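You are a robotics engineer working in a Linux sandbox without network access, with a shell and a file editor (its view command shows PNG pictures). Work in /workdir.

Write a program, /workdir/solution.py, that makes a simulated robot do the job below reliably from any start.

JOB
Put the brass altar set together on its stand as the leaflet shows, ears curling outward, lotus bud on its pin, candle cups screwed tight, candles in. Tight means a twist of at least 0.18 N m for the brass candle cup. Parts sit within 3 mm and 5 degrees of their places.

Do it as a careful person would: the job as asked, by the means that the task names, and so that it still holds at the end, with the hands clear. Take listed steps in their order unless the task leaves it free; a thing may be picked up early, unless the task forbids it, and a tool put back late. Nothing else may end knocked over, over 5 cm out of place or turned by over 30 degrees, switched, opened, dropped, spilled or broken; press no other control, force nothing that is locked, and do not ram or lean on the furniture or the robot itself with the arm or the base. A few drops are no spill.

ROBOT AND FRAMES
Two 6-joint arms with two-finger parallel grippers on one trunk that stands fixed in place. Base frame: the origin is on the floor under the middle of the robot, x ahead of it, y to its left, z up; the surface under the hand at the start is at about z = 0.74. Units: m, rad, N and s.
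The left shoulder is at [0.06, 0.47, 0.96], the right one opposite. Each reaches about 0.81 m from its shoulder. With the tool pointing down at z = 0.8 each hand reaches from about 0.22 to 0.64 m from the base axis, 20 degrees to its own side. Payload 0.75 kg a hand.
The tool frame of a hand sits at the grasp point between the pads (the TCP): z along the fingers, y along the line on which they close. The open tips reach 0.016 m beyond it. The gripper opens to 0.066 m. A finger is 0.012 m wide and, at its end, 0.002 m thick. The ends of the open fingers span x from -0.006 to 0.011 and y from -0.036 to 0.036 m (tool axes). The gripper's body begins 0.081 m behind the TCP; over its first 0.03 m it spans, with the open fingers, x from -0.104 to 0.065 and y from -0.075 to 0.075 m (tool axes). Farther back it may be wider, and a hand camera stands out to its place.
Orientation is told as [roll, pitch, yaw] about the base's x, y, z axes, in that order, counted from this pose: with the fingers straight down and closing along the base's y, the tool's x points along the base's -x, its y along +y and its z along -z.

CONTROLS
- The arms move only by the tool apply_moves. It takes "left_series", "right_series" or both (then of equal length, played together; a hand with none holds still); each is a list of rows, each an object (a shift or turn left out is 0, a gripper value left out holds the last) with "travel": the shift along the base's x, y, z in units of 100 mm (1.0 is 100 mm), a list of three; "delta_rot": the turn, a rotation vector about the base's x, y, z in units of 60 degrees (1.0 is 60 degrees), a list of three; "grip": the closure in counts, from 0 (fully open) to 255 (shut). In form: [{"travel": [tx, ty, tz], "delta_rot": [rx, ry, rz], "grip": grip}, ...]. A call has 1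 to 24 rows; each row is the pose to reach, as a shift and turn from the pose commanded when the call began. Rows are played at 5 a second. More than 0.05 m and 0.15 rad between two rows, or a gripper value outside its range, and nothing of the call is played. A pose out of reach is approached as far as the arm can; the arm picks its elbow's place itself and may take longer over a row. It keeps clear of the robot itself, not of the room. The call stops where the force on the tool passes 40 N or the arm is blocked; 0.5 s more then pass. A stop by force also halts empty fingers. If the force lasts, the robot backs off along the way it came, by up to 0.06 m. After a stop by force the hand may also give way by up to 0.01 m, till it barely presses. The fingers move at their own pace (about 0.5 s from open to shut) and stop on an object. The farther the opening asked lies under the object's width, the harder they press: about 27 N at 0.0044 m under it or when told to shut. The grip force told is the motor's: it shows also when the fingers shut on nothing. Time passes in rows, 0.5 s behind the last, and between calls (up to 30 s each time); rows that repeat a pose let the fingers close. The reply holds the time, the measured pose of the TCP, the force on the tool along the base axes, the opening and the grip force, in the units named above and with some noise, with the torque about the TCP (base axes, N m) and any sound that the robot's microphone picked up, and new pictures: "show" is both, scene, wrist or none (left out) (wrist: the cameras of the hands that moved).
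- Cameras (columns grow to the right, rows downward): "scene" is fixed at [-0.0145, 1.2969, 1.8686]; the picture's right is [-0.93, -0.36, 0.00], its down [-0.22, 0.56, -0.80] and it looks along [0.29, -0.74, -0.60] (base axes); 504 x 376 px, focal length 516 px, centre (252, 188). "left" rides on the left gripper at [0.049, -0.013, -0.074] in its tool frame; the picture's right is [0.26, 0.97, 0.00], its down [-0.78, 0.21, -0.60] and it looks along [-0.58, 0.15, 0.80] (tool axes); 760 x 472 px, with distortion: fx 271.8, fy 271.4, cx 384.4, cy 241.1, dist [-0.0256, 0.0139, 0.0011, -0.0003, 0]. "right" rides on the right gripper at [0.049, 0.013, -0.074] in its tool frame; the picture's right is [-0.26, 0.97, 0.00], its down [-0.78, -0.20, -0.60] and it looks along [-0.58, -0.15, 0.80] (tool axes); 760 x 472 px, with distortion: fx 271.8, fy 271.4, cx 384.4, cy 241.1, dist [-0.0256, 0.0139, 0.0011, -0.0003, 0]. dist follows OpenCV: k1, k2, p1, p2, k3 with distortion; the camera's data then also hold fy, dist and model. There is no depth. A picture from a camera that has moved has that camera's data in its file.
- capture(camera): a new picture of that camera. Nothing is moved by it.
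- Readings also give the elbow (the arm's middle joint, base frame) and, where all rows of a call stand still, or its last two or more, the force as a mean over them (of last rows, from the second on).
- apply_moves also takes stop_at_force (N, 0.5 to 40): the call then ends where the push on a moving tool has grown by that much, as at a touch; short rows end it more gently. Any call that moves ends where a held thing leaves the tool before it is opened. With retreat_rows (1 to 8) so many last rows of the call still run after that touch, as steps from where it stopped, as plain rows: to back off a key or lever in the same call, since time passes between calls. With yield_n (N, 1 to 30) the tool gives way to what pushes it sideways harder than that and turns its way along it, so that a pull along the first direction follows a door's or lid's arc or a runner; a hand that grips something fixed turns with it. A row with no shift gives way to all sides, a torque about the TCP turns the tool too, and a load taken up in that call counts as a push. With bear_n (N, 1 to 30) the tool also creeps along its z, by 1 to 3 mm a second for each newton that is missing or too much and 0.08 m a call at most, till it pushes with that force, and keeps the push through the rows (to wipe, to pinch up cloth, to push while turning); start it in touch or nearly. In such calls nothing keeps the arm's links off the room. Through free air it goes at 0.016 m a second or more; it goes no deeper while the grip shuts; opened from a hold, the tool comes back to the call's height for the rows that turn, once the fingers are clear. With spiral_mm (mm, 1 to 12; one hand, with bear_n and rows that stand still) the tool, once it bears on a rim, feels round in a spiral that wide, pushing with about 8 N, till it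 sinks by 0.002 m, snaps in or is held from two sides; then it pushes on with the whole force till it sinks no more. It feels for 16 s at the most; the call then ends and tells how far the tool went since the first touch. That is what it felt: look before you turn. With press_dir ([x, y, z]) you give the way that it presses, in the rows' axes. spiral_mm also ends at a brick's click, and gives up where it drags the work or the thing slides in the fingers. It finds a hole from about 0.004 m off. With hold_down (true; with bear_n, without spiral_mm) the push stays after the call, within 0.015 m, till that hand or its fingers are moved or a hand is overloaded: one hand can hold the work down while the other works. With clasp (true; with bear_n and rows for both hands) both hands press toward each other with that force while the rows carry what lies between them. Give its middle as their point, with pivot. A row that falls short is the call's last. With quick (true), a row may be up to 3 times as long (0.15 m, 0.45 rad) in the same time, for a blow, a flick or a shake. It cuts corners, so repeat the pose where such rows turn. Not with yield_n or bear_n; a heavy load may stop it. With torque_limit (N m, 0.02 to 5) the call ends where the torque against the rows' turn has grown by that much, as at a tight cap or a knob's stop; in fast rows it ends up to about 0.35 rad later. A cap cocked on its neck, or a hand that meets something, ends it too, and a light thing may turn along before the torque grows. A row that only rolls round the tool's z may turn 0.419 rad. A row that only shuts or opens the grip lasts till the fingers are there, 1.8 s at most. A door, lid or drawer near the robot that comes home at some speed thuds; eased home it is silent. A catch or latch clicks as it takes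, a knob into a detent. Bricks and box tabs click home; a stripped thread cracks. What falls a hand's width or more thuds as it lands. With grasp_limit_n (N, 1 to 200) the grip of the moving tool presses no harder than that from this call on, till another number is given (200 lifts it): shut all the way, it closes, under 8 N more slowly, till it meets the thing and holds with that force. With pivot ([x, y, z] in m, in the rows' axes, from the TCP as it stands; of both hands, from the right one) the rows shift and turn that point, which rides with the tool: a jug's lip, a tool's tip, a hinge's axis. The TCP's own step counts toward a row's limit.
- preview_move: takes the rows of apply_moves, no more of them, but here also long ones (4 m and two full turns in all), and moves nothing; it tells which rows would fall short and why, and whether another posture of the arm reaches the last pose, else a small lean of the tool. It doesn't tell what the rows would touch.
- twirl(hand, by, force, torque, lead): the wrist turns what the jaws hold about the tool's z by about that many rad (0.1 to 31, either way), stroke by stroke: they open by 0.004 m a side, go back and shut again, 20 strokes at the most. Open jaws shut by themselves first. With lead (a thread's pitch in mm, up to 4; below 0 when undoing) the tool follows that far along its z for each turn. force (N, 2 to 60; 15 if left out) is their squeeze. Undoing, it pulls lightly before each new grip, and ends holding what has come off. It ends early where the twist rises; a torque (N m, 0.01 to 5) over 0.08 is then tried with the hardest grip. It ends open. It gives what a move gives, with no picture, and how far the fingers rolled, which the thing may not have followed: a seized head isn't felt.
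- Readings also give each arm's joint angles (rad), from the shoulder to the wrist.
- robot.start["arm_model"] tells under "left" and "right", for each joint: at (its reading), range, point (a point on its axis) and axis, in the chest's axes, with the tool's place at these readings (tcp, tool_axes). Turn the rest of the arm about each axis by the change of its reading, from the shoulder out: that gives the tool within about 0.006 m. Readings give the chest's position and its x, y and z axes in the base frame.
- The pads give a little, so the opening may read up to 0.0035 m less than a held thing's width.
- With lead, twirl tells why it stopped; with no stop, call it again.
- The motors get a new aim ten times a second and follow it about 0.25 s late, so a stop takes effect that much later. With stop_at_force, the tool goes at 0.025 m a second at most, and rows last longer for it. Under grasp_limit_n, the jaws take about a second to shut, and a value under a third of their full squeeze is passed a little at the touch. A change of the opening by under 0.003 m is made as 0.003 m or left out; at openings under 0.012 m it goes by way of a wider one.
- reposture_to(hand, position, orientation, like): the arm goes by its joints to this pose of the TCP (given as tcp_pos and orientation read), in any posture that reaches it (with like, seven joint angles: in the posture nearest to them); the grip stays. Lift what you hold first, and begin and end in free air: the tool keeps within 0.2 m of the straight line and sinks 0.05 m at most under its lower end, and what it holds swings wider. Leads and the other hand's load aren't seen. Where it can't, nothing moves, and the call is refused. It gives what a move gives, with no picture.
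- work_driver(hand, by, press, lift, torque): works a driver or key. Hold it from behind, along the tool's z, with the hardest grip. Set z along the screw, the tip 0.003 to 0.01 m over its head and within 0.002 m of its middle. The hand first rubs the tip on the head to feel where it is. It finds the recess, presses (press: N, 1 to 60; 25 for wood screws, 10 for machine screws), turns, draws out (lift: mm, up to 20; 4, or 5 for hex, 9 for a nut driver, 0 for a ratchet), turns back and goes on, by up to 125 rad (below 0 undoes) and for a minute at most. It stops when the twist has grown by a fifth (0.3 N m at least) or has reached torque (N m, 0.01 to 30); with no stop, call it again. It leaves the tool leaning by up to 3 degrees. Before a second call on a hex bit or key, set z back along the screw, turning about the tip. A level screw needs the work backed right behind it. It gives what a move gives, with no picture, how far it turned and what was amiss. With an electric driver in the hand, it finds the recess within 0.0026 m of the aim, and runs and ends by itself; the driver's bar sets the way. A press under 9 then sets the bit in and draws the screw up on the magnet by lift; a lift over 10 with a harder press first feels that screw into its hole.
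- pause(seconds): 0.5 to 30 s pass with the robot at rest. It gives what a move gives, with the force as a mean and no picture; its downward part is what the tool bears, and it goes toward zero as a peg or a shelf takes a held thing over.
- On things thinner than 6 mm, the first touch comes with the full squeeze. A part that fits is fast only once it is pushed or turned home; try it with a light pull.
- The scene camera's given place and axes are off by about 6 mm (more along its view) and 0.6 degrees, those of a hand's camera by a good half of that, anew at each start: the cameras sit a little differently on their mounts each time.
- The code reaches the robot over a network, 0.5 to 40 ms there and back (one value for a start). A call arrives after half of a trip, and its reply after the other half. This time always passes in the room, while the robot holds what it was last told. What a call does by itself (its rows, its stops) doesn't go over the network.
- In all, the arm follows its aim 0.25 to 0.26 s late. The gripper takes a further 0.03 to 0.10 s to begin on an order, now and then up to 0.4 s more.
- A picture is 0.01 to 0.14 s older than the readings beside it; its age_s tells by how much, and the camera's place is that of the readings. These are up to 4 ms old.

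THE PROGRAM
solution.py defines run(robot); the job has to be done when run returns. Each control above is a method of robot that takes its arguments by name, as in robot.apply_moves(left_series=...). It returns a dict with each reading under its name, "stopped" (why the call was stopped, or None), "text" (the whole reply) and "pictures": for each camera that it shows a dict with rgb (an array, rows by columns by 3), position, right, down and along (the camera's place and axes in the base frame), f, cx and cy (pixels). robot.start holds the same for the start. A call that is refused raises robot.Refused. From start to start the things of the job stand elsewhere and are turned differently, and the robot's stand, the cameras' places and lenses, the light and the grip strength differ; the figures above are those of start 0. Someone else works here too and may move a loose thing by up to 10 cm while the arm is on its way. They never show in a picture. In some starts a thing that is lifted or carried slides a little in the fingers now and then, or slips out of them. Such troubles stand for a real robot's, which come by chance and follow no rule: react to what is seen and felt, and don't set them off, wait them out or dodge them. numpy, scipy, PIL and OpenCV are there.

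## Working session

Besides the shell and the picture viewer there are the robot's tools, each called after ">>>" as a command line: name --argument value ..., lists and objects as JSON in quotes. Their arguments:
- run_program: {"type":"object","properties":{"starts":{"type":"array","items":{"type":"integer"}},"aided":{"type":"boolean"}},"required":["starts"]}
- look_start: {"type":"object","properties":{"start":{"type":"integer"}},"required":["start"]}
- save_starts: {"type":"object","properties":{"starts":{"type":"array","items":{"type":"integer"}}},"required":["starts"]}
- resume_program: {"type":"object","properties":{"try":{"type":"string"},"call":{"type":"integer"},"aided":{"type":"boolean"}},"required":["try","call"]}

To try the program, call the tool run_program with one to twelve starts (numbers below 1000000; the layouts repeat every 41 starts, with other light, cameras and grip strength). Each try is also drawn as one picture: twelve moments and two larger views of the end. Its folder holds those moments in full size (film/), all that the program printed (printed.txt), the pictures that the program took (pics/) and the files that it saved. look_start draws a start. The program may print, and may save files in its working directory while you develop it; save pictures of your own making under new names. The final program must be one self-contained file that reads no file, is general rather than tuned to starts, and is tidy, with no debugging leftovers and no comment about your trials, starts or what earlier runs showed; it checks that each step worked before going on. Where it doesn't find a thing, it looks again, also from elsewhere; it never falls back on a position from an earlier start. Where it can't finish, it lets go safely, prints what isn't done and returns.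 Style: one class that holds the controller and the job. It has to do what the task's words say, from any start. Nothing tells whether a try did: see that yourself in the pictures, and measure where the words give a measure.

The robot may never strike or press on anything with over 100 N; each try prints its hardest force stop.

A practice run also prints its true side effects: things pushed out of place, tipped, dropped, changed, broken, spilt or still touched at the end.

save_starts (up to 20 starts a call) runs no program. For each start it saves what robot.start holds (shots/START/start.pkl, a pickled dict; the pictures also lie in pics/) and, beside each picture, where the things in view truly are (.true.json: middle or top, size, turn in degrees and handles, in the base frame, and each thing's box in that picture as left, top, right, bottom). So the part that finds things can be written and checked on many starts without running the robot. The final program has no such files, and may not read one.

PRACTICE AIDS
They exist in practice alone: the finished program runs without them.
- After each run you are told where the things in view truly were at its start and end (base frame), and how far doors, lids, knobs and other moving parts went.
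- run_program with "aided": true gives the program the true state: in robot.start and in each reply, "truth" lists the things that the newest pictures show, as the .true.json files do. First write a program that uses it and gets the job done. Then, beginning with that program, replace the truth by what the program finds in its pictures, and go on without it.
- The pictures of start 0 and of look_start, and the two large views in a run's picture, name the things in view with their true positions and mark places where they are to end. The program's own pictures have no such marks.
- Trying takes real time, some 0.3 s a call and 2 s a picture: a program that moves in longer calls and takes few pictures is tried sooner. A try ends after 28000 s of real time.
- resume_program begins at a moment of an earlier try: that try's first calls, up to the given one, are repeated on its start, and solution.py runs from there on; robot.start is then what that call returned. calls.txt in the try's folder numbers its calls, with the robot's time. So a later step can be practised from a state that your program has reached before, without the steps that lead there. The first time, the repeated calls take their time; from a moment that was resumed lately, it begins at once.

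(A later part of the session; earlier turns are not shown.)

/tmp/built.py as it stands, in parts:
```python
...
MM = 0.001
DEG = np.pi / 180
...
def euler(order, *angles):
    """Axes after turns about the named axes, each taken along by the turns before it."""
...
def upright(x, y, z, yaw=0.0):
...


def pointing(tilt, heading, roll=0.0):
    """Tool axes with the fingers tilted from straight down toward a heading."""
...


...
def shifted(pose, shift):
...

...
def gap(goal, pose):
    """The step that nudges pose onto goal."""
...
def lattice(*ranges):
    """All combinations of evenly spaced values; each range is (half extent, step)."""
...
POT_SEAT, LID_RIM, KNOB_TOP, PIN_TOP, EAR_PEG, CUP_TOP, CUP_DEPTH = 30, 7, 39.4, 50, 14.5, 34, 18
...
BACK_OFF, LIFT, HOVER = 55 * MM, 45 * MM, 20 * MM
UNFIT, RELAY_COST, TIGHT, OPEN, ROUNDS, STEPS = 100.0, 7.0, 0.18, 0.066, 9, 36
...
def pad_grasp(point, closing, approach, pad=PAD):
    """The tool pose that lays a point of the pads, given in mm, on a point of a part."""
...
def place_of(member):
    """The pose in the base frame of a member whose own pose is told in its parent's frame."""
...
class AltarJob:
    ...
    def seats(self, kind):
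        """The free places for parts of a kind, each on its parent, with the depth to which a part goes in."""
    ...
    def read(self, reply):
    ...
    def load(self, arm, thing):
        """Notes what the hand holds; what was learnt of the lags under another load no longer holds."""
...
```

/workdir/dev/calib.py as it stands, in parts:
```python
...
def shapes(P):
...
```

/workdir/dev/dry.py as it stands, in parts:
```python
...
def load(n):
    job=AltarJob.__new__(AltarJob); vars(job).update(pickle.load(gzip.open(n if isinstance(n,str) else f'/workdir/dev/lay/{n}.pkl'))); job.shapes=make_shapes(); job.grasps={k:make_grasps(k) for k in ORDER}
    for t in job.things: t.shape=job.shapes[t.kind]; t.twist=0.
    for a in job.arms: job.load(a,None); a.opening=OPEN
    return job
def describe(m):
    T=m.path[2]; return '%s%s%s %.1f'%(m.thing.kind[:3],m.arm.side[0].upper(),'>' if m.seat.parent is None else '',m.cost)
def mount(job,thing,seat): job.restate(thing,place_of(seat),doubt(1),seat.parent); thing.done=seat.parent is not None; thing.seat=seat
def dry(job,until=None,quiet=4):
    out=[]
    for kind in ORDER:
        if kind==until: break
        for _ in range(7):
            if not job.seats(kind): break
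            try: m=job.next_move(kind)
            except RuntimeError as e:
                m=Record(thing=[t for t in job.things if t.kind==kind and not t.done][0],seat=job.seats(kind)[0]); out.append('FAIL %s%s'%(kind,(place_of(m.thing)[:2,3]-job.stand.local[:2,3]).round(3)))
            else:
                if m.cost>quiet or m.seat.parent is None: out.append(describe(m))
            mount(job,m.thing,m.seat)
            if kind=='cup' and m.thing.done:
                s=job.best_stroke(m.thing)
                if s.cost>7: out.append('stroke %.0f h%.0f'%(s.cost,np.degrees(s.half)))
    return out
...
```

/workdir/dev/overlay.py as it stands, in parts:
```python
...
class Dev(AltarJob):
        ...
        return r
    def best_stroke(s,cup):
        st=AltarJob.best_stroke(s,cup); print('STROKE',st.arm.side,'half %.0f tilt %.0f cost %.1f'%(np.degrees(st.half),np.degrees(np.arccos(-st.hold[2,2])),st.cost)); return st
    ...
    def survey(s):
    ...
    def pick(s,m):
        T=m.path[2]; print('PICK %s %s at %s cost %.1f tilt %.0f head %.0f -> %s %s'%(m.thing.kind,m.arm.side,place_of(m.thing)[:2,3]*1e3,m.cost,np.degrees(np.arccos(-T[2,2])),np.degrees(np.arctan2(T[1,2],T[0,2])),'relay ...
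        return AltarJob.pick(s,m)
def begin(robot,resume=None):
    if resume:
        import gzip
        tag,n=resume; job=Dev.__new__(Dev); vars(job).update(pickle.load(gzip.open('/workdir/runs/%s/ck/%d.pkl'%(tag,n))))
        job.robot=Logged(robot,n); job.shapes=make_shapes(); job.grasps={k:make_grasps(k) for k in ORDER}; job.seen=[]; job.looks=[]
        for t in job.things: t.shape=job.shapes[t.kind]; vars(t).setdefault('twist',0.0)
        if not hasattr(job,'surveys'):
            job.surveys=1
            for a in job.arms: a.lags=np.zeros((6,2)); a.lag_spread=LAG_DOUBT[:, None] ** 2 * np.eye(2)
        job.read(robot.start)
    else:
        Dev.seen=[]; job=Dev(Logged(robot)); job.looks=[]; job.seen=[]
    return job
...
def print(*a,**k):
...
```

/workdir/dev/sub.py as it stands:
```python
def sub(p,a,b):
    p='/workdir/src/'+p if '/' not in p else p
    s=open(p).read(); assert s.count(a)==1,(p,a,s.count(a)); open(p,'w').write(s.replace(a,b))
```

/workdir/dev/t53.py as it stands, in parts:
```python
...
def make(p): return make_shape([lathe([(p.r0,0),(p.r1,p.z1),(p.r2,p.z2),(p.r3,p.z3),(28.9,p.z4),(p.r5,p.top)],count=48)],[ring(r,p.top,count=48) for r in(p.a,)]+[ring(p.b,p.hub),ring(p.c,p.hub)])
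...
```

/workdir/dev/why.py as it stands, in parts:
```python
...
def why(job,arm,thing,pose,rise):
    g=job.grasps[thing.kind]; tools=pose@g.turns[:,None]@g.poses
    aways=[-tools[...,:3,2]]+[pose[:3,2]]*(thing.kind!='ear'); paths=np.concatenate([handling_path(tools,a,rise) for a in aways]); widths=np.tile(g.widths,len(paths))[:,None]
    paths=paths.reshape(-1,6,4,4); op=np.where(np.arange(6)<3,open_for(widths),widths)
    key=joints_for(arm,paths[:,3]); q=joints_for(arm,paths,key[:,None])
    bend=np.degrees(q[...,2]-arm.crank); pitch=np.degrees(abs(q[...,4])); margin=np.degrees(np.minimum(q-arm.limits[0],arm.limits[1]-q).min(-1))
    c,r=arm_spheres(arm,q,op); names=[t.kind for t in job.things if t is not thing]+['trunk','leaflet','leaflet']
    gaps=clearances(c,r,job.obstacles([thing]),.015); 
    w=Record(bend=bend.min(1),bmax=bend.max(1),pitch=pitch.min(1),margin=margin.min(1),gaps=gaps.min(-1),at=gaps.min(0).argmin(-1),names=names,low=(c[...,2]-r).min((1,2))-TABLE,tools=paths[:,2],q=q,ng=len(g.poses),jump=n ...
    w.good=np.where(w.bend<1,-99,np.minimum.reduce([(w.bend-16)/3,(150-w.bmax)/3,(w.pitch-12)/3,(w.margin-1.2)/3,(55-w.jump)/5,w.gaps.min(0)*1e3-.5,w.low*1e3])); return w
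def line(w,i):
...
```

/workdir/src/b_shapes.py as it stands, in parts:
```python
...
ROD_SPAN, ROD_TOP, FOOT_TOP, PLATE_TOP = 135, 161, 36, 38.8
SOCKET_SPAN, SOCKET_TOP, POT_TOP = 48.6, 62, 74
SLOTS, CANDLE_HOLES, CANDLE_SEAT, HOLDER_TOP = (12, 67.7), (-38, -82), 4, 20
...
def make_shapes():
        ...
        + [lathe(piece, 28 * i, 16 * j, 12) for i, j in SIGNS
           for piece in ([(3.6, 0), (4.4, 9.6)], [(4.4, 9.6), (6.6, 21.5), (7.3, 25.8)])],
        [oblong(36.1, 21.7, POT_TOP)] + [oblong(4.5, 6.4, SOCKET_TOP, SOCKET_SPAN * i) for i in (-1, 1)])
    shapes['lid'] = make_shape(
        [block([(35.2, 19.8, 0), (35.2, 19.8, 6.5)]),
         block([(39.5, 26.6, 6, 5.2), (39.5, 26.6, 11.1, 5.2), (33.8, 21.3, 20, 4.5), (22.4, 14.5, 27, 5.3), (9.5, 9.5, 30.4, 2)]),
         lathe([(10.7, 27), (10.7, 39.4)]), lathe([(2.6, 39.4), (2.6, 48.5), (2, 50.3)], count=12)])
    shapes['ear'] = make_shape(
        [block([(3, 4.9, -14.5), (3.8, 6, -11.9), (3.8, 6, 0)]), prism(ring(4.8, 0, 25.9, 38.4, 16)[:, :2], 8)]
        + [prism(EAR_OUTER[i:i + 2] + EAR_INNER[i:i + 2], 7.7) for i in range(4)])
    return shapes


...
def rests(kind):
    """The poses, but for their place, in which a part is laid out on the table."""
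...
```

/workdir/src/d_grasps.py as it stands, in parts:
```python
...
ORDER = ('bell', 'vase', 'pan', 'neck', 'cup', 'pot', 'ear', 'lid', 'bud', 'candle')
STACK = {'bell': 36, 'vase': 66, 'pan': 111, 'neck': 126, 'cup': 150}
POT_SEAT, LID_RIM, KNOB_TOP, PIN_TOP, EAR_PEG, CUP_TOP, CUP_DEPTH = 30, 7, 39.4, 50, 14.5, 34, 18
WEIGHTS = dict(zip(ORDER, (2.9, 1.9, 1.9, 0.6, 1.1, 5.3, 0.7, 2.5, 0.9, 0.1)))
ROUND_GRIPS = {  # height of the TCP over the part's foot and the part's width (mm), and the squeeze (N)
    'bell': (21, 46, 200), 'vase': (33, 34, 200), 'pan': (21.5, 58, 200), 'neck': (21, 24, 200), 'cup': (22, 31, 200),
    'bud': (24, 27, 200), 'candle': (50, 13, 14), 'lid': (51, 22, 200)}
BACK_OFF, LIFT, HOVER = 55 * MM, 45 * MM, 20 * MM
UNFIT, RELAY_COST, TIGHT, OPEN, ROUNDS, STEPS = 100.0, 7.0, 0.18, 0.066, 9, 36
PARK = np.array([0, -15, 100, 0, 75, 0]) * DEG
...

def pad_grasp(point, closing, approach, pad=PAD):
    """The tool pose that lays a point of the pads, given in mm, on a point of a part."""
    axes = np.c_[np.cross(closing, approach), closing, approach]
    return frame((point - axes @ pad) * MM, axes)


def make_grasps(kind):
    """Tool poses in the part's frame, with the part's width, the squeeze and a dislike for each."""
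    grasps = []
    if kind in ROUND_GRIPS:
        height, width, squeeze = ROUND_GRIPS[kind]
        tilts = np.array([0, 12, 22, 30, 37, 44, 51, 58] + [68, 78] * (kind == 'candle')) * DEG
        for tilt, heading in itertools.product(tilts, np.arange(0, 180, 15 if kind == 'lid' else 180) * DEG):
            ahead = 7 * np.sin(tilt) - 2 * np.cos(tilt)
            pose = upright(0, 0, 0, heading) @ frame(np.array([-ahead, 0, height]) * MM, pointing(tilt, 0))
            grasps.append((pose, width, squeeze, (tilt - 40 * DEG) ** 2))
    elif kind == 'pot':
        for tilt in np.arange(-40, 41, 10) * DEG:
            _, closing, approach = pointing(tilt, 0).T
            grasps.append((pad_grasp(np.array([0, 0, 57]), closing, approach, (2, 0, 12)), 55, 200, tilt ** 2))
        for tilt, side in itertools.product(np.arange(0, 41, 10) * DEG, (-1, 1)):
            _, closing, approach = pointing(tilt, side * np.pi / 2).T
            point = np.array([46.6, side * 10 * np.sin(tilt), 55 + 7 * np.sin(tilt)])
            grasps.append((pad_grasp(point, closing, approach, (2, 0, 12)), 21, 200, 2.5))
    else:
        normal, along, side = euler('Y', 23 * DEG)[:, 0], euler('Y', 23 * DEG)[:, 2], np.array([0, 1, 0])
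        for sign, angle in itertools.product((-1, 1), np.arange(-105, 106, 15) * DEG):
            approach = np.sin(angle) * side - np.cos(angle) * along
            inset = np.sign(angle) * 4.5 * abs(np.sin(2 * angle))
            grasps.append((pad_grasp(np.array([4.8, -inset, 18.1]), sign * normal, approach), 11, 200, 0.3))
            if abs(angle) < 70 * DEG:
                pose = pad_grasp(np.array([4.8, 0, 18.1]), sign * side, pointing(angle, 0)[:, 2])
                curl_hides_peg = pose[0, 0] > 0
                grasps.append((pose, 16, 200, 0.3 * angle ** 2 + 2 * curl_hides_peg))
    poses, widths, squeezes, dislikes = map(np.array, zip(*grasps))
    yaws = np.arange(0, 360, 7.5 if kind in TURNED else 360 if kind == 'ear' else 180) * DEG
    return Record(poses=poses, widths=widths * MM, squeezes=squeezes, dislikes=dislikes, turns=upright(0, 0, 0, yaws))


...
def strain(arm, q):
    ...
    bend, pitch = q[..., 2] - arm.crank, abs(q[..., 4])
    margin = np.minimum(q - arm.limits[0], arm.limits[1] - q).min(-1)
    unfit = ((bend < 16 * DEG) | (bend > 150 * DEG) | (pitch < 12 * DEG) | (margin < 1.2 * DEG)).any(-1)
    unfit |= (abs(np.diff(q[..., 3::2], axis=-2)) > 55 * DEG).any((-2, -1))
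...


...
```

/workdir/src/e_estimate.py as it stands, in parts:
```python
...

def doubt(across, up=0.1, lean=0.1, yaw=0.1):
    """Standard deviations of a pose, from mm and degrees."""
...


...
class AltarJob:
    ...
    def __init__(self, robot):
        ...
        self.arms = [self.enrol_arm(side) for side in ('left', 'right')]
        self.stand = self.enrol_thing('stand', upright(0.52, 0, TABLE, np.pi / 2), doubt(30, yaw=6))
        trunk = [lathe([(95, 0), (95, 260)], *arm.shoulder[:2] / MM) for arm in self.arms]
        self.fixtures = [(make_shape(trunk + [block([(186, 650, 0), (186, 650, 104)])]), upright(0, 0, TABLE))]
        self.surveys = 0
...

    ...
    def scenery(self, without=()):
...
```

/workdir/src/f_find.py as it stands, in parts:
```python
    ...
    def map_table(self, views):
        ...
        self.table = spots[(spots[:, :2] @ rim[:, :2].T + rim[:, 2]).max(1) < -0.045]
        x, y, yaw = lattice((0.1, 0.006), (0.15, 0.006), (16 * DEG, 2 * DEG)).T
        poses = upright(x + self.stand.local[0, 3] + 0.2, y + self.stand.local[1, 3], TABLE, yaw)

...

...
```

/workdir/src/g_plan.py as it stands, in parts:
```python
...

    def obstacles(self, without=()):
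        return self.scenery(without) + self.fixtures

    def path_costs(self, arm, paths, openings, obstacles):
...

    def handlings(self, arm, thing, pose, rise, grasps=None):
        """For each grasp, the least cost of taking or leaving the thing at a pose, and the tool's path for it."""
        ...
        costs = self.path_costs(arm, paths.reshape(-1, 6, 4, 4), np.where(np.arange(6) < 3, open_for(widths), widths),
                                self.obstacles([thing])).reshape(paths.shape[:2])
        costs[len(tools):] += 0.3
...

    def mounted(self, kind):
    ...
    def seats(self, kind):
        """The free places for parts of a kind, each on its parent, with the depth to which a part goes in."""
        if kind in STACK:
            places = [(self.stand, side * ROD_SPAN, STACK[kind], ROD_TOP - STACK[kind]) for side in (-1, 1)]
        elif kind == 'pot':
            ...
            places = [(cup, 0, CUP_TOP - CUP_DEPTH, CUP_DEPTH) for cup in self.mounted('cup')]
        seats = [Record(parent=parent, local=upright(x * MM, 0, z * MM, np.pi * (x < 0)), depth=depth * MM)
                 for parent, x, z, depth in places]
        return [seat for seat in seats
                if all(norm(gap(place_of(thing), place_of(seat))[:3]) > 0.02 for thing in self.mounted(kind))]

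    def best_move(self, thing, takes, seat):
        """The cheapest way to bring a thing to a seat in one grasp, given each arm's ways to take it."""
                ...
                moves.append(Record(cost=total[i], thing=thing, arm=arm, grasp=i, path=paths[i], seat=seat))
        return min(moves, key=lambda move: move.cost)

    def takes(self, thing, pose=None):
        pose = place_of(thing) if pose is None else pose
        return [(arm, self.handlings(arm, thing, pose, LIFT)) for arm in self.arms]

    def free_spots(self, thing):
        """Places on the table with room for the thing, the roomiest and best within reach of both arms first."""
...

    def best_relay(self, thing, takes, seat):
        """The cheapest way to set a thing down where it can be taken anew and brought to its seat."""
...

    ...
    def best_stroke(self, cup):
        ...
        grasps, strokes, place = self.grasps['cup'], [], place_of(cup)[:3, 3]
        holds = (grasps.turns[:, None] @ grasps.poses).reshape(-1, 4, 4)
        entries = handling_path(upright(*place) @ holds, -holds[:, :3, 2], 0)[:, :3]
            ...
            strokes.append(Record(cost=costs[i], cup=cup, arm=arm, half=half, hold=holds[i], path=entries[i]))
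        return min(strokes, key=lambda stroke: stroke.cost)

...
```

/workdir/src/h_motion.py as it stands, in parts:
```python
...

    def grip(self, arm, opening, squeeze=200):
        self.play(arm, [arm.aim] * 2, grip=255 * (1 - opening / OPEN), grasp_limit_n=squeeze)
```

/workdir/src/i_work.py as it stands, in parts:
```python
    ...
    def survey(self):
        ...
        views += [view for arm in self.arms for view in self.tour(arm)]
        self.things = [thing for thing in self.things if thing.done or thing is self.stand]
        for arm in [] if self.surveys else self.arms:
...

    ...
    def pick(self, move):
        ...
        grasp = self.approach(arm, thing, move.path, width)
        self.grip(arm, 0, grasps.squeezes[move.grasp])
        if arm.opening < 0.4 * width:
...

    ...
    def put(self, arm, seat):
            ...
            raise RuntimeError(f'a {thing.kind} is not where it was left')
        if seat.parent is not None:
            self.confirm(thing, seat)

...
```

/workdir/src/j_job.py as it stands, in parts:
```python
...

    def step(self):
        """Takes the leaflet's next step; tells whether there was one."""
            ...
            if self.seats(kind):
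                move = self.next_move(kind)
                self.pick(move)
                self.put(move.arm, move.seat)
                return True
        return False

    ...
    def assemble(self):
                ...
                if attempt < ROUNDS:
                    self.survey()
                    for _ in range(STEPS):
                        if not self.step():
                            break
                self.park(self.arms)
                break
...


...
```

View /workdir/dev/v/a.png

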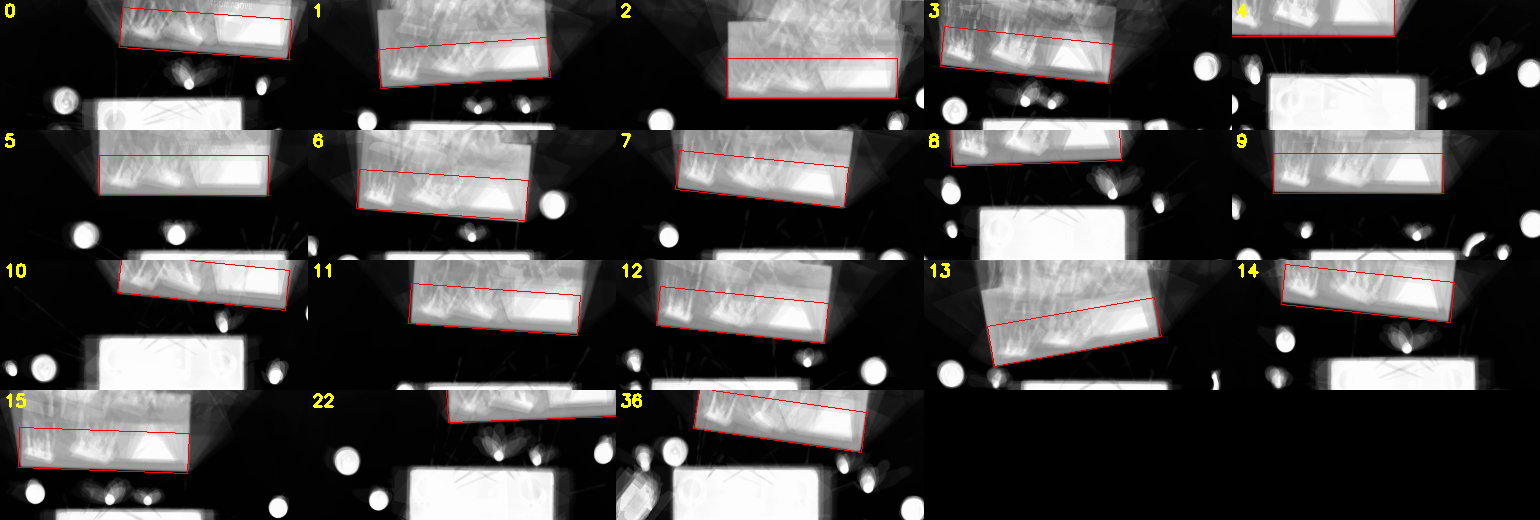

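```bash
cd /workdir/dev; python3 - <<'E'
from sub import sub
sub('f_find.py',"lattice((0.1, 0.006), (0.15, 0.006), (16 * DEG, 2 * DEG))","lattice((0.09, 0.006), (0.2, 0.007), (16 * DEG, 2 * DEG))")
E
grep -n "PICK pot" ../runs/031_start4/printed.txt; awk '/PICK pot/{f=1} f' ../runs/031_start4/printed.txt | cut -c1-210 | head -24
cat > t61.py <<'E'
from why import *
def pot_grasps():
    g=[]
    for tilt,roll in itertools.product(np.arange(-60,61,10)*DEG,(0,6*DEG,-6*DEG,12*DEG,-12*DEG)):
        _, closing, approach = (euler('X',roll)@pointing(tilt, 0)).T
        g.append((pad_grasp(np.array([0, 0, 57]), closing, approach, (2, 0, 12)),tilt,roll))
    return g
for n in (4,8,10,22,36,0,14):
    job=load(n); dry(job,'pot'); g=pot_grasps(); G=job.grasps['pot']; G.poses=np.array([x[0] for x in g]); G.widths=np.full(len(g),.055)
    t=[t for t in job.things if t.kind=='pot'][0]; s=job.seats('pot')[0]; print(n,job.stand.local[:2,3],job.arms[0].hand,job.arms[0].upper+job.arms[0].fore)
    for a in job.arms:
        w=why(job,a,t,place_of(s),s.depth+HOVER)
        for r in (0,6,12):
            idx=[i for i in range(len(w.good)) if abs(abs(np.degrees(g[i%w.ng][2]))-r)<1]; i=max(idx,key=lambda i:w.good[i]); print('   ',a.side,r,'%.1f'%w.good[i],line(w,i))
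E
OMP_NUM_THREADS=1 python3 t61.py
```

```text
742:PICK pot left at [439.4 324.6] cost 3.2 tilt 20 head -20 -> seat [586.5 103.8]
PICK pot left at [439.4 324.6] cost 3.2 tilt 20 head -20 -> seat [586.5 103.8]
    swing #767 left q [-17  17  80  -3  72   1] miss [-0.  -0.5  1.1  0.2 -1.  -0.5]
    swing #768 left q [-12  -4 108  -4  61   5] miss [-0.1  0.1 -0.4  0.1  0.5  0.1]
    swing #769 left q [-12   9 123  -6  34   8] miss [-0.1  0.  -0.3 -0.1  0.2 -0.1]
    grip #770 open 37.4 force 0.1
    glide #771 z 121.0 err [ 0.2 -0.5  1.4 -0.   0.2  0.4] F [ 0.5  0.5 -2.7] lags 0.06/0.07 -0.00/0.10
  look #772 pot sup 0.56 n673 sur 1.9 step [ 0.3 -0.7  0.9 -0.3 -0.2  0.1] | stand 0.48 2.2 | at [439.9 323.8  -0. ] lean 0.0 true [429. 328.] z[ 0. 74.] tilt 0 yaw -109.0 
    glide #773 z 92.6 err [ 0.8  0.3 -0.  -0.  -0.1 -0.4] F [-2.1  1.   0.1] lags 0.04/0.05 0.03/0.09
  look #774 pot sup 0.49 n775 sur 1.2 step [-0.2  0.1  0.3 -0.3  0.1 -0.2] | stand 0.36 1.0 | at [440.  323.7  -0. ] lean 0.0 true [429. 328.] z[ 0. 74.] tilt 0 yaw -109.0 
    glide #775 z 76.3 err [-0.6 -1.5 -0.2 -0.2 -0.   0.2] F [-1.7  1.2  1.5] lags 0.04/0.05 -0.01/0.10
    glide #776 z 69.3 err [-0.5 -0.4 -0.2 -0.1 -0.   0. ] F [-3.1  0.4  2. ] lags 0.05/0.05 -0.05/0.12
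    grip #777 open 20.7 force 32.9
    glide #778 z 87.1 err [-1.  -0.1 -0.9  0.3  0.4 -0.7] F [ 0.4 -0.1 -8.6] lags 0.00/0.00 0.00/0.00
    glide #779 z 114.1 err [-1.1  0.2 -1.3  0.4  0.2 -0.7] F [ 1.3  0.4 -8.1] lags -0.05/0.02 -0.02/0.01
  look #780 pot sup 0.43 n728 sur 0.4 step [ 0.6  0.  -0.3  0.2 -0.2  0.2] | stand 0.49 1.1 | at [438.6 324.4  43.5] lean 0.4 true [427. 328.] z[ 43. 118.] tilt 1 yaw -110.0 
   !! #781 stopped (left hand): the held thing left the tool; the commanded pose is now the measured one []
   ~~ #781 heard: thud
Trouble: the left arm has met something
   ~~ #782 heard: thud, thud, thud
    grip #782 open 16.0 force 0.1
    swing #785 left q [-24  14  66 -11  97 -24] miss [-0.   0.1 -0.2  0.2  0.2 -0.2]
    swing #786 left q [-37  32  41 -18 117 -53] miss [ 0.1  0.2 -0.3 -0.1  0.1  0.3]
    swing #787 left q [-37  28  58 -17 104 -49] miss [-0.  -0.4  0.8 -0.  -0.8  0. ]
    grip #788 open 66.0 force 0.0
4 [0.59 0.1 ] 0.19971702481260828 0.6058111484729727
    left 0 -6.9 g45 t30 h-91 bend 14-23 pitch 80 marg 5 jump 1 gap -6.4 cup@1 low 80.6
    left 6 3.3 g46 t30 h-81 bend 28-33 pitch 68 marg 13 jump 2 gap 3.8 cup@5 low 77.1
    left 12 4.5 g43 t23 h-61 bend 32-41 pitch 65 marg 15 jump 0 gap 10.3 cup@1 low 74.4
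    right 0 -99.0 g0 t60 h-91 bend -1--1 pitch 133 marg -11 jump 1 gap 15.0 stand@0 low 60.3
    right 6 -99.0 g1 t60 h-94 bend -1--1 pitch 135 marg -11 jump 1 gap 15.0 stand@0 low 59.4
    right 12 -99.0 g3 t61 h-98 bend -1--1 pitch 137 marg -13 jump 1 gap 15.0 stand@0 low 59.0
8 [0.58 0.06] 0.19972047967096412 0.6058422384836927
    left 0 -14.1 g50 t40 h-90 bend 20-25 pitch 65 marg 7 jump 3 gap -13.6 cup@2 low 80.0
    left 6 0.9 g46 t30 h-80 bend 19-26 pitch 63 marg 9 jump 2 gap 3.8 cup@5 low 77.0
    left 12 3.1 g48 t32 h-70 bend 33-37 pitch 53 marg 14 jump 2 gap 3.6 cup@5 low 73.6
    right 0 -99.0 g0 t60 h-90 bend -0--0 pitch 134 marg -11 jump 1 gap 15.0 stand@0 low 59.7
    right 6 -99.0 g1 t60 h-93 bend -0--0 pitch 136 marg -13 jump 1 gap 15.0 stand@0 low 58.8
    right 12 -99.0 g3 t61 h-97 bend -0--0 pitch 139 marg -15 jump 1 gap 15.0 stand@0 low 58.4
10 [ 0.58 -0.04] 0.19982674996106004 0.6058539378052743
    left 0 -99.0 g0 t60 h-90 bend -0-24 pitch 61 marg -12 jump 11 gap -45.0 cup@2 low 51.1
    left 6 -99.0 g1 t60 h-93 bend -0-6 pitch 66 marg -12 jump 3 gap -45.0 cup@2 low 50.4
    left 12 -33.6 g9 t51 h-80 bend 5-36 pitch 50 marg -6 jump 8 gap -33.1 cup@1 low 73.3
    right 0 -24.5 g50 t40 h90 bend 10-27 pitch 69 marg 1 jump 3 gap -24.0 cup@0 low 80.0
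    right 6 -9.1 g47 t31 h80 bend 5-27 pitch 68 marg 1 jump 2 gap -8.6 cup@1 low 77.0
    right 12 2.6 g49 t32 h70 bend 24-29 pitch 57 marg 10 jump 2 gap 3.6 cup@1 low 73.6
22 [ 0.58 -0.05] 0.19973267133846678 0.6058824820767793
    left 0 -99.0 g0 t60 h-91 bend -0-20 pitch 63 marg -12 jump 10 gap -45.0 cup@2 low 51.3
    left 6 -99.0 g1 t60 h-94 bend -0--0 pitch 67 marg -12 jump 1 gap -44.5 cup@4 low 50.5
    left 12 -43.2 g63 t61 h-84 bend 11-38 pitch 52 marg -6 jump 9 gap -42.7 cup@4 low 72.4
    right 0 -14.1 g50 t40 h89 bend 21-26 pitch 59 marg 7 jump 3 gap -13.6 cup@2 low 80.0
    right 6 0.6 g47 t31 h79 bend 18-25 pitch 58 marg 9 jump 2 gap 3.8 cup@1 low 77.0
    right 12 3.1 g49 t32 h69 bend 32-37 pitch 48 marg 14 jump 2 gap 3.6 cup@1 low 73.6
36 [0.58 0.06] 0.19972676335433864 0.6058962992541469
    left 0 -14.1 g50 t40 h-90 bend 20-25 pitch 66 marg 7 jump 3 gap -13.6 cup@2 low 80.0
    left 6 0.7 g46 t30 h-80 bend 18-25 pitch 64 marg 9 jump 2 gap 3.8 cup@5 low 77.1
    left 12 3.1 g48 t32 h-70 bend 32-37 pitch 54 marg 14 jump 2 gap 3.6 cup@5 low 73.6
    right 0 -99.0 g0 t60 h-90 bend 0-0 pitch 132 marg -10 jump 1 gap 15.0 stand@0 low 59.7
    right 6 -99.0 g1 t60 h-94 bend 0-0 pitch 134 marg -11 jump 1 gap 15.0 stand@0 low 58.8
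    right 12 -99.0 g3 t61 h-97 bend 0-0 pitch 137 marg -13 jump 1 gap 15.0 stand@0 low 58.4
0 [ 0.53 -0.04] 0.19972208190382956 0.6058778633118919
    left 0 -14.1 g50 t40 h-89 bend 6-16 pitch 60 marg 2 jump 4 gap -13.6 cup@2 low 80.1
    left 6 -13.0 g51 t40 h-82 bend 24-29 pitch 50 marg 8 jump 3 gap -12.5 cup@2 low 76.5
    left 12 0.3 g48 t32 h-70 bend 17-24 pitch 53 marg 8 jump 2 gap 3.6 cup@1 low 73.6
    right 0 3.9 g45 t30 h91 bend 28-34 pitch 66 marg 13 jump 2 gap 5.2 cup@5 low 80.7
    right 6 3.8 g42 t21 h75 bend 27-35 pitch 67 marg 13 jump 0 gap 9.4 cup@1 low 77.8
    right 12 5.5 g44 t23 h61 bend 38-47 pitch 57 marg 18 jump 0 gap 10.3 cup@1 low 74.3
14 [ 0.53 -0.04] 0.19972766458355237 0.6058215394242985
    left 0 -24.5 g50 t40 h-90 bend 3-29 pitch 62 marg -2 jump 4 gap -24.0 cup@0 low 80.0
    left 6 -13.0 g51 t40 h-83 bend 21-26 pitch 53 marg 7 jump 3 gap -12.5 cup@2 low 76.5
    left 12 -1.5 g48 t32 h-70 bend 12-21 pitch 56 marg 6 jump 2 gap 3.6 cup@5 low 73.6
    right 0 4.2 g45 t30 h90 bend 30-35 pitch 64 marg 14 jump 2 gap 5.2 cup@1 low 80.6
    right 6 4.2 g42 t21 h74 bend 30-37 pitch 65 marg 14 jump 0 gap 9.4 cup@1 low 77.8
    right 12 5.7 g44 t23 h61 bend 40-48 pitch 55 marg 18 jump 0 gap 10.3 cup@1 low 74.3
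```

```bash
cd /workdir/dev; python3 - <<'E'
from sub import sub
s=open('/workdir/src/g_plan.py').read()
i=s.index("    def best_relay("); j=s.index("    def best_stroke(")
s=s[:i]+'''    def halts(self, thing):
        """Groups of places at which a thing can be set down on its way: the holder's slots, then spots on the table."""
        taken = [place_of(other)[:3, 3] for other in self.things if other.kind == 'ear' and other is not thing]
        for holder in [other for other in self.things if other.kind == 'holder' and thing.kind == 'ear']:
            slots = [Record(parent=holder, local=upright(x * MM, 0, HOLDER_TOP * MM, yaw), depth=EAR_PEG * MM, final=False)
                     for x in SLOTS for yaw in (0, np.pi)]
            yield [slot for slot in slots if all(norm(place_of(slot)[:3, 3] - place) > 0.02 for place in taken)]
        for spot in self.free_spots(thing)[:40]:
            yield [Record(parent=None, local=shifted(rest, spot), depth=0.0, final=False) for rest in rests(thing.kind)[::3]]

    def best_relay(self, thing, takes, seat):
        """The cheapest way to set a thing down where it can be taken anew and brought to its seat."""
        best, dislikes = Record(cost=UNFIT), self.grasps[thing.kind].dislikes
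        leaves = [self.handlings(arm, thing, place_of(seat), seat.depth + HOVER)[0] + dislikes for arm in self.arms]
        for tried, halts in enumerate(self.halts(thing)):
            if best.cost < 3 + tried / 2:
                break
            for halt in halts:
                ways = self.takes(thing, place_of(halt))
                onward = min((costs + leave).min() for (_, (costs, _)), leave in zip(ways, leaves))
                for (arm, (costs, paths)), (_, (there, _)) in zip(takes, ways):
                    total = costs + there + dislikes + onward
                    i = total.argmin()
                    if total[i] < best.cost:
                        best = Record(cost=total[i], thing=thing, arm=arm, grasp=i, path=paths[i], seat=halt)
        best.cost += RELAY_COST / 2
        return best

    def next_move(self, kind):
        """Shares the loose parts of a kind out among their seats and tells the best move to make now."""
        parts, seats = [thing for thing in self.things if thing.kind == kind and not thing.done], self.seats(kind)
        if not parts:
            raise RuntimeError(f'the next {kind} does not show')
        takes = [self.takes(part) for part in parts]
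        moves = [[self.best_move(part, ways, seat) for seat in seats] for part, ways in zip(parts, takes)]
        for with_relays in (False, True):
            costs = np.array([[move.cost + 3 * norm(gap(place_of(part), place_of(seat))[:3])
                               for move, seat in zip(row, seats)] for row, part in zip(moves, parts)])
            chosen = [moves[i][j] for i, j in zip(*linear_sum_assignment(costs))]
            if with_relays or max(move.cost for move in chosen) < RELAY_COST:
                break
            moves = [[min(move, self.best_relay(part, ways, seat), key=cost_of) if move.cost > RELAY_COST else move
                      for move, seat in zip(row, seats)] for row, part, ways in zip(moves, parts, takes)]
        move = min(chosen, key=cost_of)
        if move.cost >= UNFIT:
            raise RuntimeError(f'no way found to bring the next {kind} to its place')
        return move

'''+s[j:]
s=s.replace("key=lambda move: move.cost","key=cost_of").replace("key=lambda stroke: stroke.cost","key=cost_of")
s=s.replace("np.pi * (x < 0)), depth=depth * MM)","np.pi * (x < 0)), depth=depth * MM, final=True)")
open('/workdir/src/g_plan.py','w').write(s)
sub('e_estimate.py','def doubt(','def cost_of(way):\n    return way.cost\n\n\ndef doubt(')
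sub('i_work.py','        if seat.parent is not None:\n','        if seat.final:\n')
sub('/workdir/dev/dry.py',"'>' if m.seat.parent is None else ''","'' if m.seat.final else '>' if m.seat.parent is None else '>H'")
sub('/workdir/dev/dry.py',"thing.done=seat.parent is not None","thing.done=seat.final")
sub('/workdir/dev/dry.py',"or m.seat.parent is None: out","or not m.seat.final: out")
sub('/workdir/dev/overlay.py',"'relay' if m.seat.parent is None else 'seat'","'seat' if m.seat.final else 'relay'")
E
OMP_NUM_THREADS=1 python3 dry.py
```

```text
0 [ 0.53 -0.04] 8s: cupL> 4.5 | earR 4.0
1 [ 0.48 -0.05] 17s: earR> 5.2
2 [0.43 0.01] 28s: earR> 5.9 | earR>H 9.8 | earR 4.6
3 [0.48 0.05] 26s: earR> 5.7 | earR>H 6.1
4 [0.59 0.1 ] 4s: stroke 9 h42 | earR 4.3
5 [ 0.48 -0.14] 8s: 
6 [0.48 0.01] 16s: necR 4.1 | earR>H 6.4
7 [ 0.48 -0.04] 7s: 
8 [0.58 0.06] 31s: FAIL vase[ 0.12 -0.15] | stroke 8 h42 | earR> 5.5
9 [0.48 0.01] 22s: earR> 5.6 | earR>H 6.1
10 [ 0.58 -0.04] 15s: stroke 7 h42 | potL> 6.6 | earR> 5.9 | FAIL bud[ 0.1  -0.13]
11 [ 0.47 -0.09] 11s: belR 5.3 | cupL> 4.4
12 [0.48 0.11] 31s: earR>H 6.3 | earR> 7.1
13 [ 0.48 -0.04] 11s: cupL> 4.2 | potL 4.1
14 [ 0.53 -0.04] 6s: 
15 [0.48 0.06] 55s: FAIL neck[ 0.1  -0.05] | earR> 6.0 | earR>H 6.1
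22 [ 0.58 -0.05] 58s: FAIL vase[ 0.11 -0.05] | FAIL neck[ 0.1  -0.14] | stroke 8 h42 | earR 4.3 | earR> 5.4
36 [0.58 0.06] 14s: stroke 8 h42 | earR> 5.2 | canR> 3.9
```

```bash
cd /workdir/dev; export OMP_NUM_THREADS=1; (python3 why.py vase 8 22; python3 why.py bud 10) > /tmp/a.txt & python3 why.py neck 15 22 > /tmp/b.txt; wait; cat /tmp/a.txt /tmp/b.txt | awk '/leave/{skip=1} /take|^[0-9]/{skip=0} !skip' | grep -v "ok grasps \[\]"; python3 -c "
from dry import *
j=load(8); print(np.degrees(j.arms[0].limits), np.degrees(j.arms[0].crank), j.arms[0].shoulder, j.arms[0].upper, j.arms[0].fore)"
```

```text
  did vasL 0.3
8 vase [ 0.7  -0.09  0.74] x [1. 0. 0.] z [-0.  0.  1.]
   take left
   take right
        g7 t58 h45 bend 32-56 pitch 18 marg -1 jump 17 gap 4.2 bell@2 low 17.0
        g7 t58 h45 bend 32-35 pitch 19 marg -1 jump 6 gap 4.2 bell@2 low 17.0
        g6 t51 h45 bend 22-25 pitch 28 marg -4 jump 2 gap 8.7 stand@2 low 16.5
22 vase [ 0.69 -0.09  0.74] x [1. 0. 0.] z [-0.  0.  1.]
   take left
   take right
        g5 t44 h15 bend 16-18 pitch 34 marg -5 jump 2 gap 7.1 stand@2 low 15.9
        g5 t44 h15 bend 16-44 pitch 25 marg -5 jump 6 gap -1.5 stand@0 low 15.9
        g6 t51 h15 bend 30-32 pitch 21 marg 0 jump 3 gap -1.8 stand@2 low 16.5
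10 bud [ 0.69 -0.18  0.74] x [ 1. -0. -0.] z [0. 0. 1.]
   take left
   take right
        g6 t51 h67 bend 26-29 pitch 51 marg -3 jump 2 gap -2.5 stand@2 low 7.5
        g6 t51 h67 bend 26-43 pitch 50 marg -3 jump 5 gap -2.5 stand@2 low 7.5
        g5 t44 h67 bend 17-37 pitch 53 marg -5 jump 5 gap -3.3 pan@4 low 6.8
15 neck [0.58 0.01 0.74] x [ 1. -0.  0.] z [-0. -0.  1.]
   take left
        g4 t37 h-15 bend 28-46 pitch 41 marg 1 jump 3 gap 2.1 stand@2 low 3.4
        g4 t37 h-15 bend 28-29 pitch 44 marg 1 jump 2 gap 2.1 stand@2 low 3.4
        g4 t37 h-23 bend 33-34 pitch 38 marg 4 jump 2 gap 0.2 stand@2 low 3.4
   take right
        g4 t37 h67 bend 9-12 pitch 50 marg -8 jump 1 gap -5.9 pan@2 low 3.4
        g4 t37 h67 bend 9-37 pitch 42 marg -8 jump 5 gap -8.8 pan@1 low 3.4
        g5 t44 h75 bend 17-20 pitch 46 marg -6 jump 2 gap -9.1 pan@1 low 3.8
22 neck [ 0.68 -0.19  0.74] x [ 1.  0. -0.] z [0. 0. 1.]
   take left
   take right
        g5 t44 h68 bend 30-32 pitch 46 marg 1 jump 2 gap -1.5 stand@2 low 3.8
        g5 t44 h68 bend 30-45 pitch 45 marg 1 jump 3 gap -1.5 stand@2 low 3.8
        g5 t44 h75 bend 15-33 pitch 55 marg -7 jump 4 gap -0.7 stand@2 low 3.8
[[-175. -104.    2. -175. -105. -175.]
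 [ 175.   70.  178.  175.  126.  175.]] 11.222266685259395 [0.06 0.47 0.96] 0.30583925516519295 0.3000029833184997
```

```bash
cd /workdir/dev; python3 - <<'E'
from sub import sub
sub('d_grasps.py','''ROUND_GRIPS = {  # height of the TCP over the part's foot and the part's width (mm), and the squeeze (N)
    'bell': (21, 46, 200), 'vase': (33, 34, 200), 'pan': (21.5, 58, 200), 'neck': (21, 24, 200), 'cup': (22, 31, 200),
    'bud': (24, 27, 200), 'candle': (50, 13, 14), 'lid': (51, 22, 200)}''',
'''ROUND_GRIPS = {  # heights of the TCP over the part's foot, the best first, and the part's width (mm)
    'bell': ((21, 34), 46), 'vase': ((33, 39, 48), 34), 'pan': ((21.5,), 58), 'neck': ((21, 27), 24),
    'cup': ((22, 32), 31), 'bud': ((24, 29), 27), 'candle': ((50,), 13), 'lid': ((51,), 22)}''')
sub('d_grasps.py','''        height, width, squeeze = ROUND_GRIPS[kind]
        tilts = np.array([0, 12, 22, 30, 37, 44, 51, 58] + [68, 78] * (kind == 'candle')) * DEG
        for tilt, heading in itertools.product(tilts, np.arange(0, 180, 15 if kind == 'lid' else 180) * DEG):
''','''        heights, width = ROUND_GRIPS[kind]
        tilts = np.array([0, 12, 22, 30, 37, 44, 51, 58] + [68, 78] * (kind == 'candle')) * DEG
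        headings = np.arange(0, 180, 15 if kind == 'lid' else 180) * DEG
        for height, tilt, heading in itertools.product(heights, tilts, headings):
''')
sub('d_grasps.py',"grasps.append((pose, width, squeeze, (tilt - 40 * DEG) ** 2))","grasps.append((pose, width, (tilt - 40 * DEG) ** 2 + 2 * heights.index(height)))")
sub('d_grasps.py',"55, 200, tilt ** 2","55, tilt ** 2")
sub('d_grasps.py',"21, 200, 2.5","21, 2.5")
sub('d_grasps.py',"11, 200, 0.3","11, 0.3")
sub('d_grasps.py',"16, 200, 0.3","16, 0.3")
sub('d_grasps.py',"poses, widths, squeezes, dislikes = ","poses, widths, dislikes = ")
sub('d_grasps.py',"squeezes=squeezes, ","")
sub('d_grasps.py',"with the part's width, the squeeze and a dislike","with the part's width and a dislike")
sub('d_grasps.py',"(margin < 1.2 * DEG)","(margin < 0)")
sub('d_grasps.py',"UNFIT, RELAY_COST,","FULL_SQUEEZE, WAX_SQUEEZE = 200, 14\nUNFIT, RELAY_COST,")
sub('i_work.py',"self.grip(arm, 0, grasps.squeezes[move.grasp])","self.grip(arm, 0, WAX_SQUEEZE if thing.kind == 'candle' else FULL_SQUEEZE)")
sub('h_motion.py',"squeeze=200","squeeze=FULL_SQUEEZE")
sub('g_plan.py',"holds = (grasps.turns[:, None] @ grasps.poses).reshape(-1, 4, 4)","holds = (grasps.turns[:, None] @ grasps.poses[grasps.dislikes < 2]).reshape(-1, 4, 4)")
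sub('/workdir/dev/why.py',"(w.margin-1.2)/3","w.margin/3")
E
OMP_NUM_THREADS=1 python3 dry.py 8 22 10 15 0 11 13
```

```text
8 [0.58 0.06] 11s: vasR 6.8 | stroke 8 h42 | earR> 5.5
22 [ 0.58 -0.05] 10s: vasR 6.6 | necR 6.4 | stroke 8 h42 | earR 4.3 | earR> 5.4
10 [ 0.58 -0.04] 28s: stroke 7 h42 | potL> 6.6 | earR> 5.9 | FAIL bud[ 0.1  -0.13]
15 [0.48 0.06] 28s: necL 4.5 | earR> 6.0 | earR>H 6.1
0 [ 0.53 -0.04] 14s: cupL> 4.5 | earR 4.0
11 [ 0.47 -0.09] 21s: cupL> 4.4
13 [ 0.48 -0.04] 20s: cupL> 4.2 | potL 4.1
```

```bash
cd /workdir/dev; export OMP_NUM_THREADS=1; cat > t62.py <<'E'
from why import *
job=load(10); t=[t for t in job.things if t.kind=='bud'][0]; a=job.arms[1]
print(place_of(t)[:3,3],job.stand.local[:3,3],job.stand.local[:3,0])
w=why(job,a,t,place_of(t),LIFT)
for i in np.argsort(-w.good)[:6]: print(line(w,i))
dry(job,'bud'); w=why(job,a,t,place_of(t),LIFT); print()
for i in np.argsort(-w.good)[:6]: print(line(w,i))
E
python3 t62.py
```

```text
[ 0.69 -0.18  0.74] [ 0.58 -0.04  0.74] [0. 1. 0.]
g12 t37 h30 bend 38-38 pitch 33 marg 7 jump 1 gap 3.2 stand@2 low 11.4
g4 t37 h30 bend 38-38 pitch 32 marg 6 jump 1 gap 3.2 stand@2 low 6.4
g13 t44 h60 bend 30-31 pitch 45 marg 1 jump 3 gap 2.6 stand@2 low 11.8
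g13 t44 h60 bend 30-47 pitch 44 marg 1 jump 4 gap 2.6 stand@2 low 11.8
g11 t30 h30 bend 22-23 pitch 48 marg 1 jump 0 gap 5.2 stand@2 low 11.2
g3 t30 h30 bend 22-23 pitch 48 marg 0 jump 0 gap 3.9 stand@2 low 6.2

g14 t51 h67 bend 26-29 pitch 51 marg -2 jump 3 gap 0.8 stand@2 low 12.5
g14 t51 h67 bend 26-43 pitch 50 marg -2 jump 5 gap 0.8 stand@2 low 12.5
g15 t58 h67 bend 31-48 pitch 49 marg -2 jump 5 gap -1.1 stand@2 low 13.0
g15 t58 h67 bend 31-35 pitch 49 marg -2 jump 3 gap -1.1 stand@2 low 13.0
g6 t51 h67 bend 26-29 pitch 51 marg -3 jump 2 gap -2.5 stand@2 low 7.5
g6 t51 h67 bend 26-43 pitch 50 marg -3 jump 5 gap -2.5 stand@2 low 7.5
```

```bash
cd /workdir/dev; python3 - <<'E'
from sub import sub
sub('d_grasps.py','''STACK = {'bell': 36, 'vase': 66, 'pan': 111, 'neck': 126, 'cup': 150}
POT_SEAT, LID_RIM, KNOB_TOP, PIN_TOP, EAR_PEG, CUP_TOP, CUP_DEPTH = 30, 7, 39.4, 50, 14.5, 34, 18
''','''STACK = {'bell': 36, 'vase': 66, 'pan': 111, 'neck': 126, 'cup': 150}
MOUNTS = {  # what a part sits on, its places along that, its height over it, and how deep it goes in (mm)
    **{kind: ('stand', (-ROD_SPAN, ROD_SPAN), height, ROD_TOP - height) for kind, height in STACK.items()},
    'pot': ('stand', (0,), 30, 8.8), 'ear': ('pot', (-SOCKET_SPAN, SOCKET_SPAN), SOCKET_TOP, EAR_PEG),
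    'lid': ('pot', (0,), 67, 7), 'bud': ('lid', (0,), 39.4, 10.6), 'candle': ('cup', (0,), 16, 18)}
''')
sub('b_shapes.py',"SOCKET_SPAN, SOCKET_TOP, POT_TOP = 48.6, 62, 74","SOCKET_SPAN, SOCKET_TOP, POT_TOP, EAR_PEG = 48.6, 62, 74, 14.5")
sub('b_shapes.py',"(3, 4.9, -14.5)","(3, 4.9, -EAR_PEG)")
sub('d_grasps.py','''def pad_grasp(''','''def mounts(kind):
    """The poses that parts of a kind have on what they sit on."""
    _, places, height, _ = MOUNTS[kind]
    return [upright(x * MM, 0, height * MM, np.pi * (x < 0)) for x in places]


def pad_grasp(''')
s=open('/workdir/src/g_plan.py').read()
i=s.index("        if kind in STACK:\n            places"); j=s.index("        return [seat for seat in seats")
s=s[:i]+'''        seats = [Record(parent=parent, local=local, depth=MOUNTS[kind][3] * MM, final=True)
                 for parent in self.mounted(MOUNTS[kind][0]) for local in mounts(kind)]
'''+s[j:]
open('/workdir/src/g_plan.py','w').write(s)
sub('g_plan.py','''    def obstacles(self, without=()):
        return self.scenery(without) + self.fixtures
''','''    def finished(self, kind):
        """The poses that the parts of a kind have in the finished set."""
        if kind == 'stand':
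            return [place_of(self.stand)]
        return [pose @ local for pose in self.finished(MOUNTS[kind][0]) for local in mounts(kind)]

    def obstacles(self, without=(), built=()):
        """What stands in the way, with the kinds in `built` thought of as already in their places."""
        return (self.scenery([*without, *(thing for thing in self.things if thing.kind in built)]) + self.fixtures
                + [(self.shapes[kind], pose) for kind in built for pose in self.finished(kind)])
''')
sub('g_plan.py',"rise, grasps=None):","rise, grasps=None, built=()):")
sub('g_plan.py',"self.obstacles([thing])).reshape","self.obstacles([thing], built)).reshape")
sub('g_plan.py','''    def takes(self, thing, pose=None):
        pose = place_of(thing) if pose is None else pose
        return [(arm, self.handlings(arm, thing, pose, LIFT)) for arm in self.arms]
''','''    def takes(self, thing, pose, built=()):
        return [(arm, self.handlings(arm, thing, pose, LIFT, built=built)) for arm in self.arms]
''')
sub('g_plan.py','''    def best_relay(self, thing, takes, seat):
        """The cheapest way to set a thing down where it can be taken anew and brought to its seat."""
        best, dislikes = Record(cost=UNFIT), self.grasps[thing.kind].dislikes
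        leaves = [self.handlings(arm, thing, place_of(seat), seat.depth + HOVER)[0] + dislikes for arm in self.arms]
''','''    def best_relay(self, thing, takes, seat=None):
        """The cheapest way to set a thing down where it can be taken anew and, given its seat, brought there."""
        best, dislikes = Record(cost=UNFIT), self.grasps[thing.kind].dislikes
        leaves = [dislikes + (self.handlings(arm, thing, place_of(seat), seat.depth + HOVER)[0] if seat else 0)
                  for arm in self.arms]
''')
sub('g_plan.py',"takes = [self.takes(part) for part in parts]","takes = [self.takes(part, place_of(part)) for part in parts]")
sub('g_plan.py','''    def best_stroke(''','''    def early_move(self, thing):
        """A move that fetches a thing out from where the parts mounted before it would block it; None if not needed."""
        def effort(takes):
            return min((costs + self.grasps[thing.kind].dislikes).min() for _, (costs, _) in takes)

        later = effort(self.takes(thing, place_of(thing), ORDER[:ORDER.index(thing.kind)]))
        if later > RELAY_COST:
            takes = self.takes(thing, place_of(thing))
            if effort(takes) < min(later - RELAY_COST / 2, UNFIT / 2):
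                move = self.best_relay(thing, takes)
                return move if move.cost < UNFIT else None

    def best_stroke(''')
sub('e_estimate.py',"doubt(30, yaw=6))\n","doubt(30, yaw=6))\n        self.stand.done = True\n")
sub('i_work.py',"if thing.done or thing is self.stand]","if thing.done]")
sub('j_job.py','''                move = self.next_move(kind)
                self.pick(move)
                self.put(move.arm, move.seat)
''','''                self.make(self.next_move(kind))
''')
sub('j_job.py','''    def step(self):''','''    def make(self, move):
        self.pick(move)
        self.put(move.arm, move.seat)

    def step(self):''')
sub('j_job.py','''                    self.survey()
''','''                    self.survey()
                    loose = [thing for thing in self.things if thing.kind in ORDER and not thing.done]
                    for move in filter(None, map(self.early_move, loose)):
                        self.make(move)
''')
sub('/workdir/dev/dry.py',"    for a in job.arms: job.load(a,None)","    job.stand.done=True\n    for a in job.arms: job.load(a,None)")
sub('/workdir/dev/dry.py',"    out=[]\n","    out=[]\n    for m in filter(None,map(job.early_move,[t for t in job.things if t.kind in ORDER and not t.done])): out.append('early '+describe(m)); mount(job,m.thing,m.seat)\n")
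sub('/workdir/dev/overlay.py',"        job.read(robot.start)\n","        job.stand.done=True; job.read(robot.start)\n")
E
OMP_NUM_THREADS=1 python3 dry.py
```

```text
0 [ 0.53 -0.04] 20s: cupL> 4.5 | earR 4.0
1 [ 0.48 -0.05] 30s: earR> 5.2
2 [0.43 0.01] 32s: earR>H 9.8 | earR 4.6
3 [0.48 0.05] 38s: earR> 5.7 | earR>H 6.1
4 [0.59 0.1 ] 12s: stroke 9 h42 | earR 4.3
5 [ 0.48 -0.14] 21s: 
6 [0.48 0.01] 28s: earR>H 6.4
7 [ 0.48 -0.04] 20s: 
8 [0.58 0.06] 14s: vasR 6.8 | stroke 8 h42 | earR> 5.5
9 [0.48 0.01] 36s: earR> 5.6 | earR>H 6.1
10 [ 0.58 -0.04] 18s: early budR> 5.4 | stroke 7 h42 | potL> 6.6 | earR> 5.6
11 [ 0.47 -0.09] 27s: cupL> 4.4
12 [0.48 0.11] 41s: earR>H 6.3 | earR> 7.1
13 [ 0.48 -0.04] 24s: cupL> 4.2 | potL 4.1
14 [ 0.53 -0.04] 15s: 
15 [0.48 0.06] 33s: necL 4.5 | earR> 6.0 | earR>H 6.1
22 [ 0.58 -0.05] 14s: vasR 6.6 | necR 6.4 | stroke 8 h42 | earR 4.3 | earR> 5.4
36 [0.58 0.06] 20s: stroke 8 h42 | earR> 5.2 | canL 4.2
```

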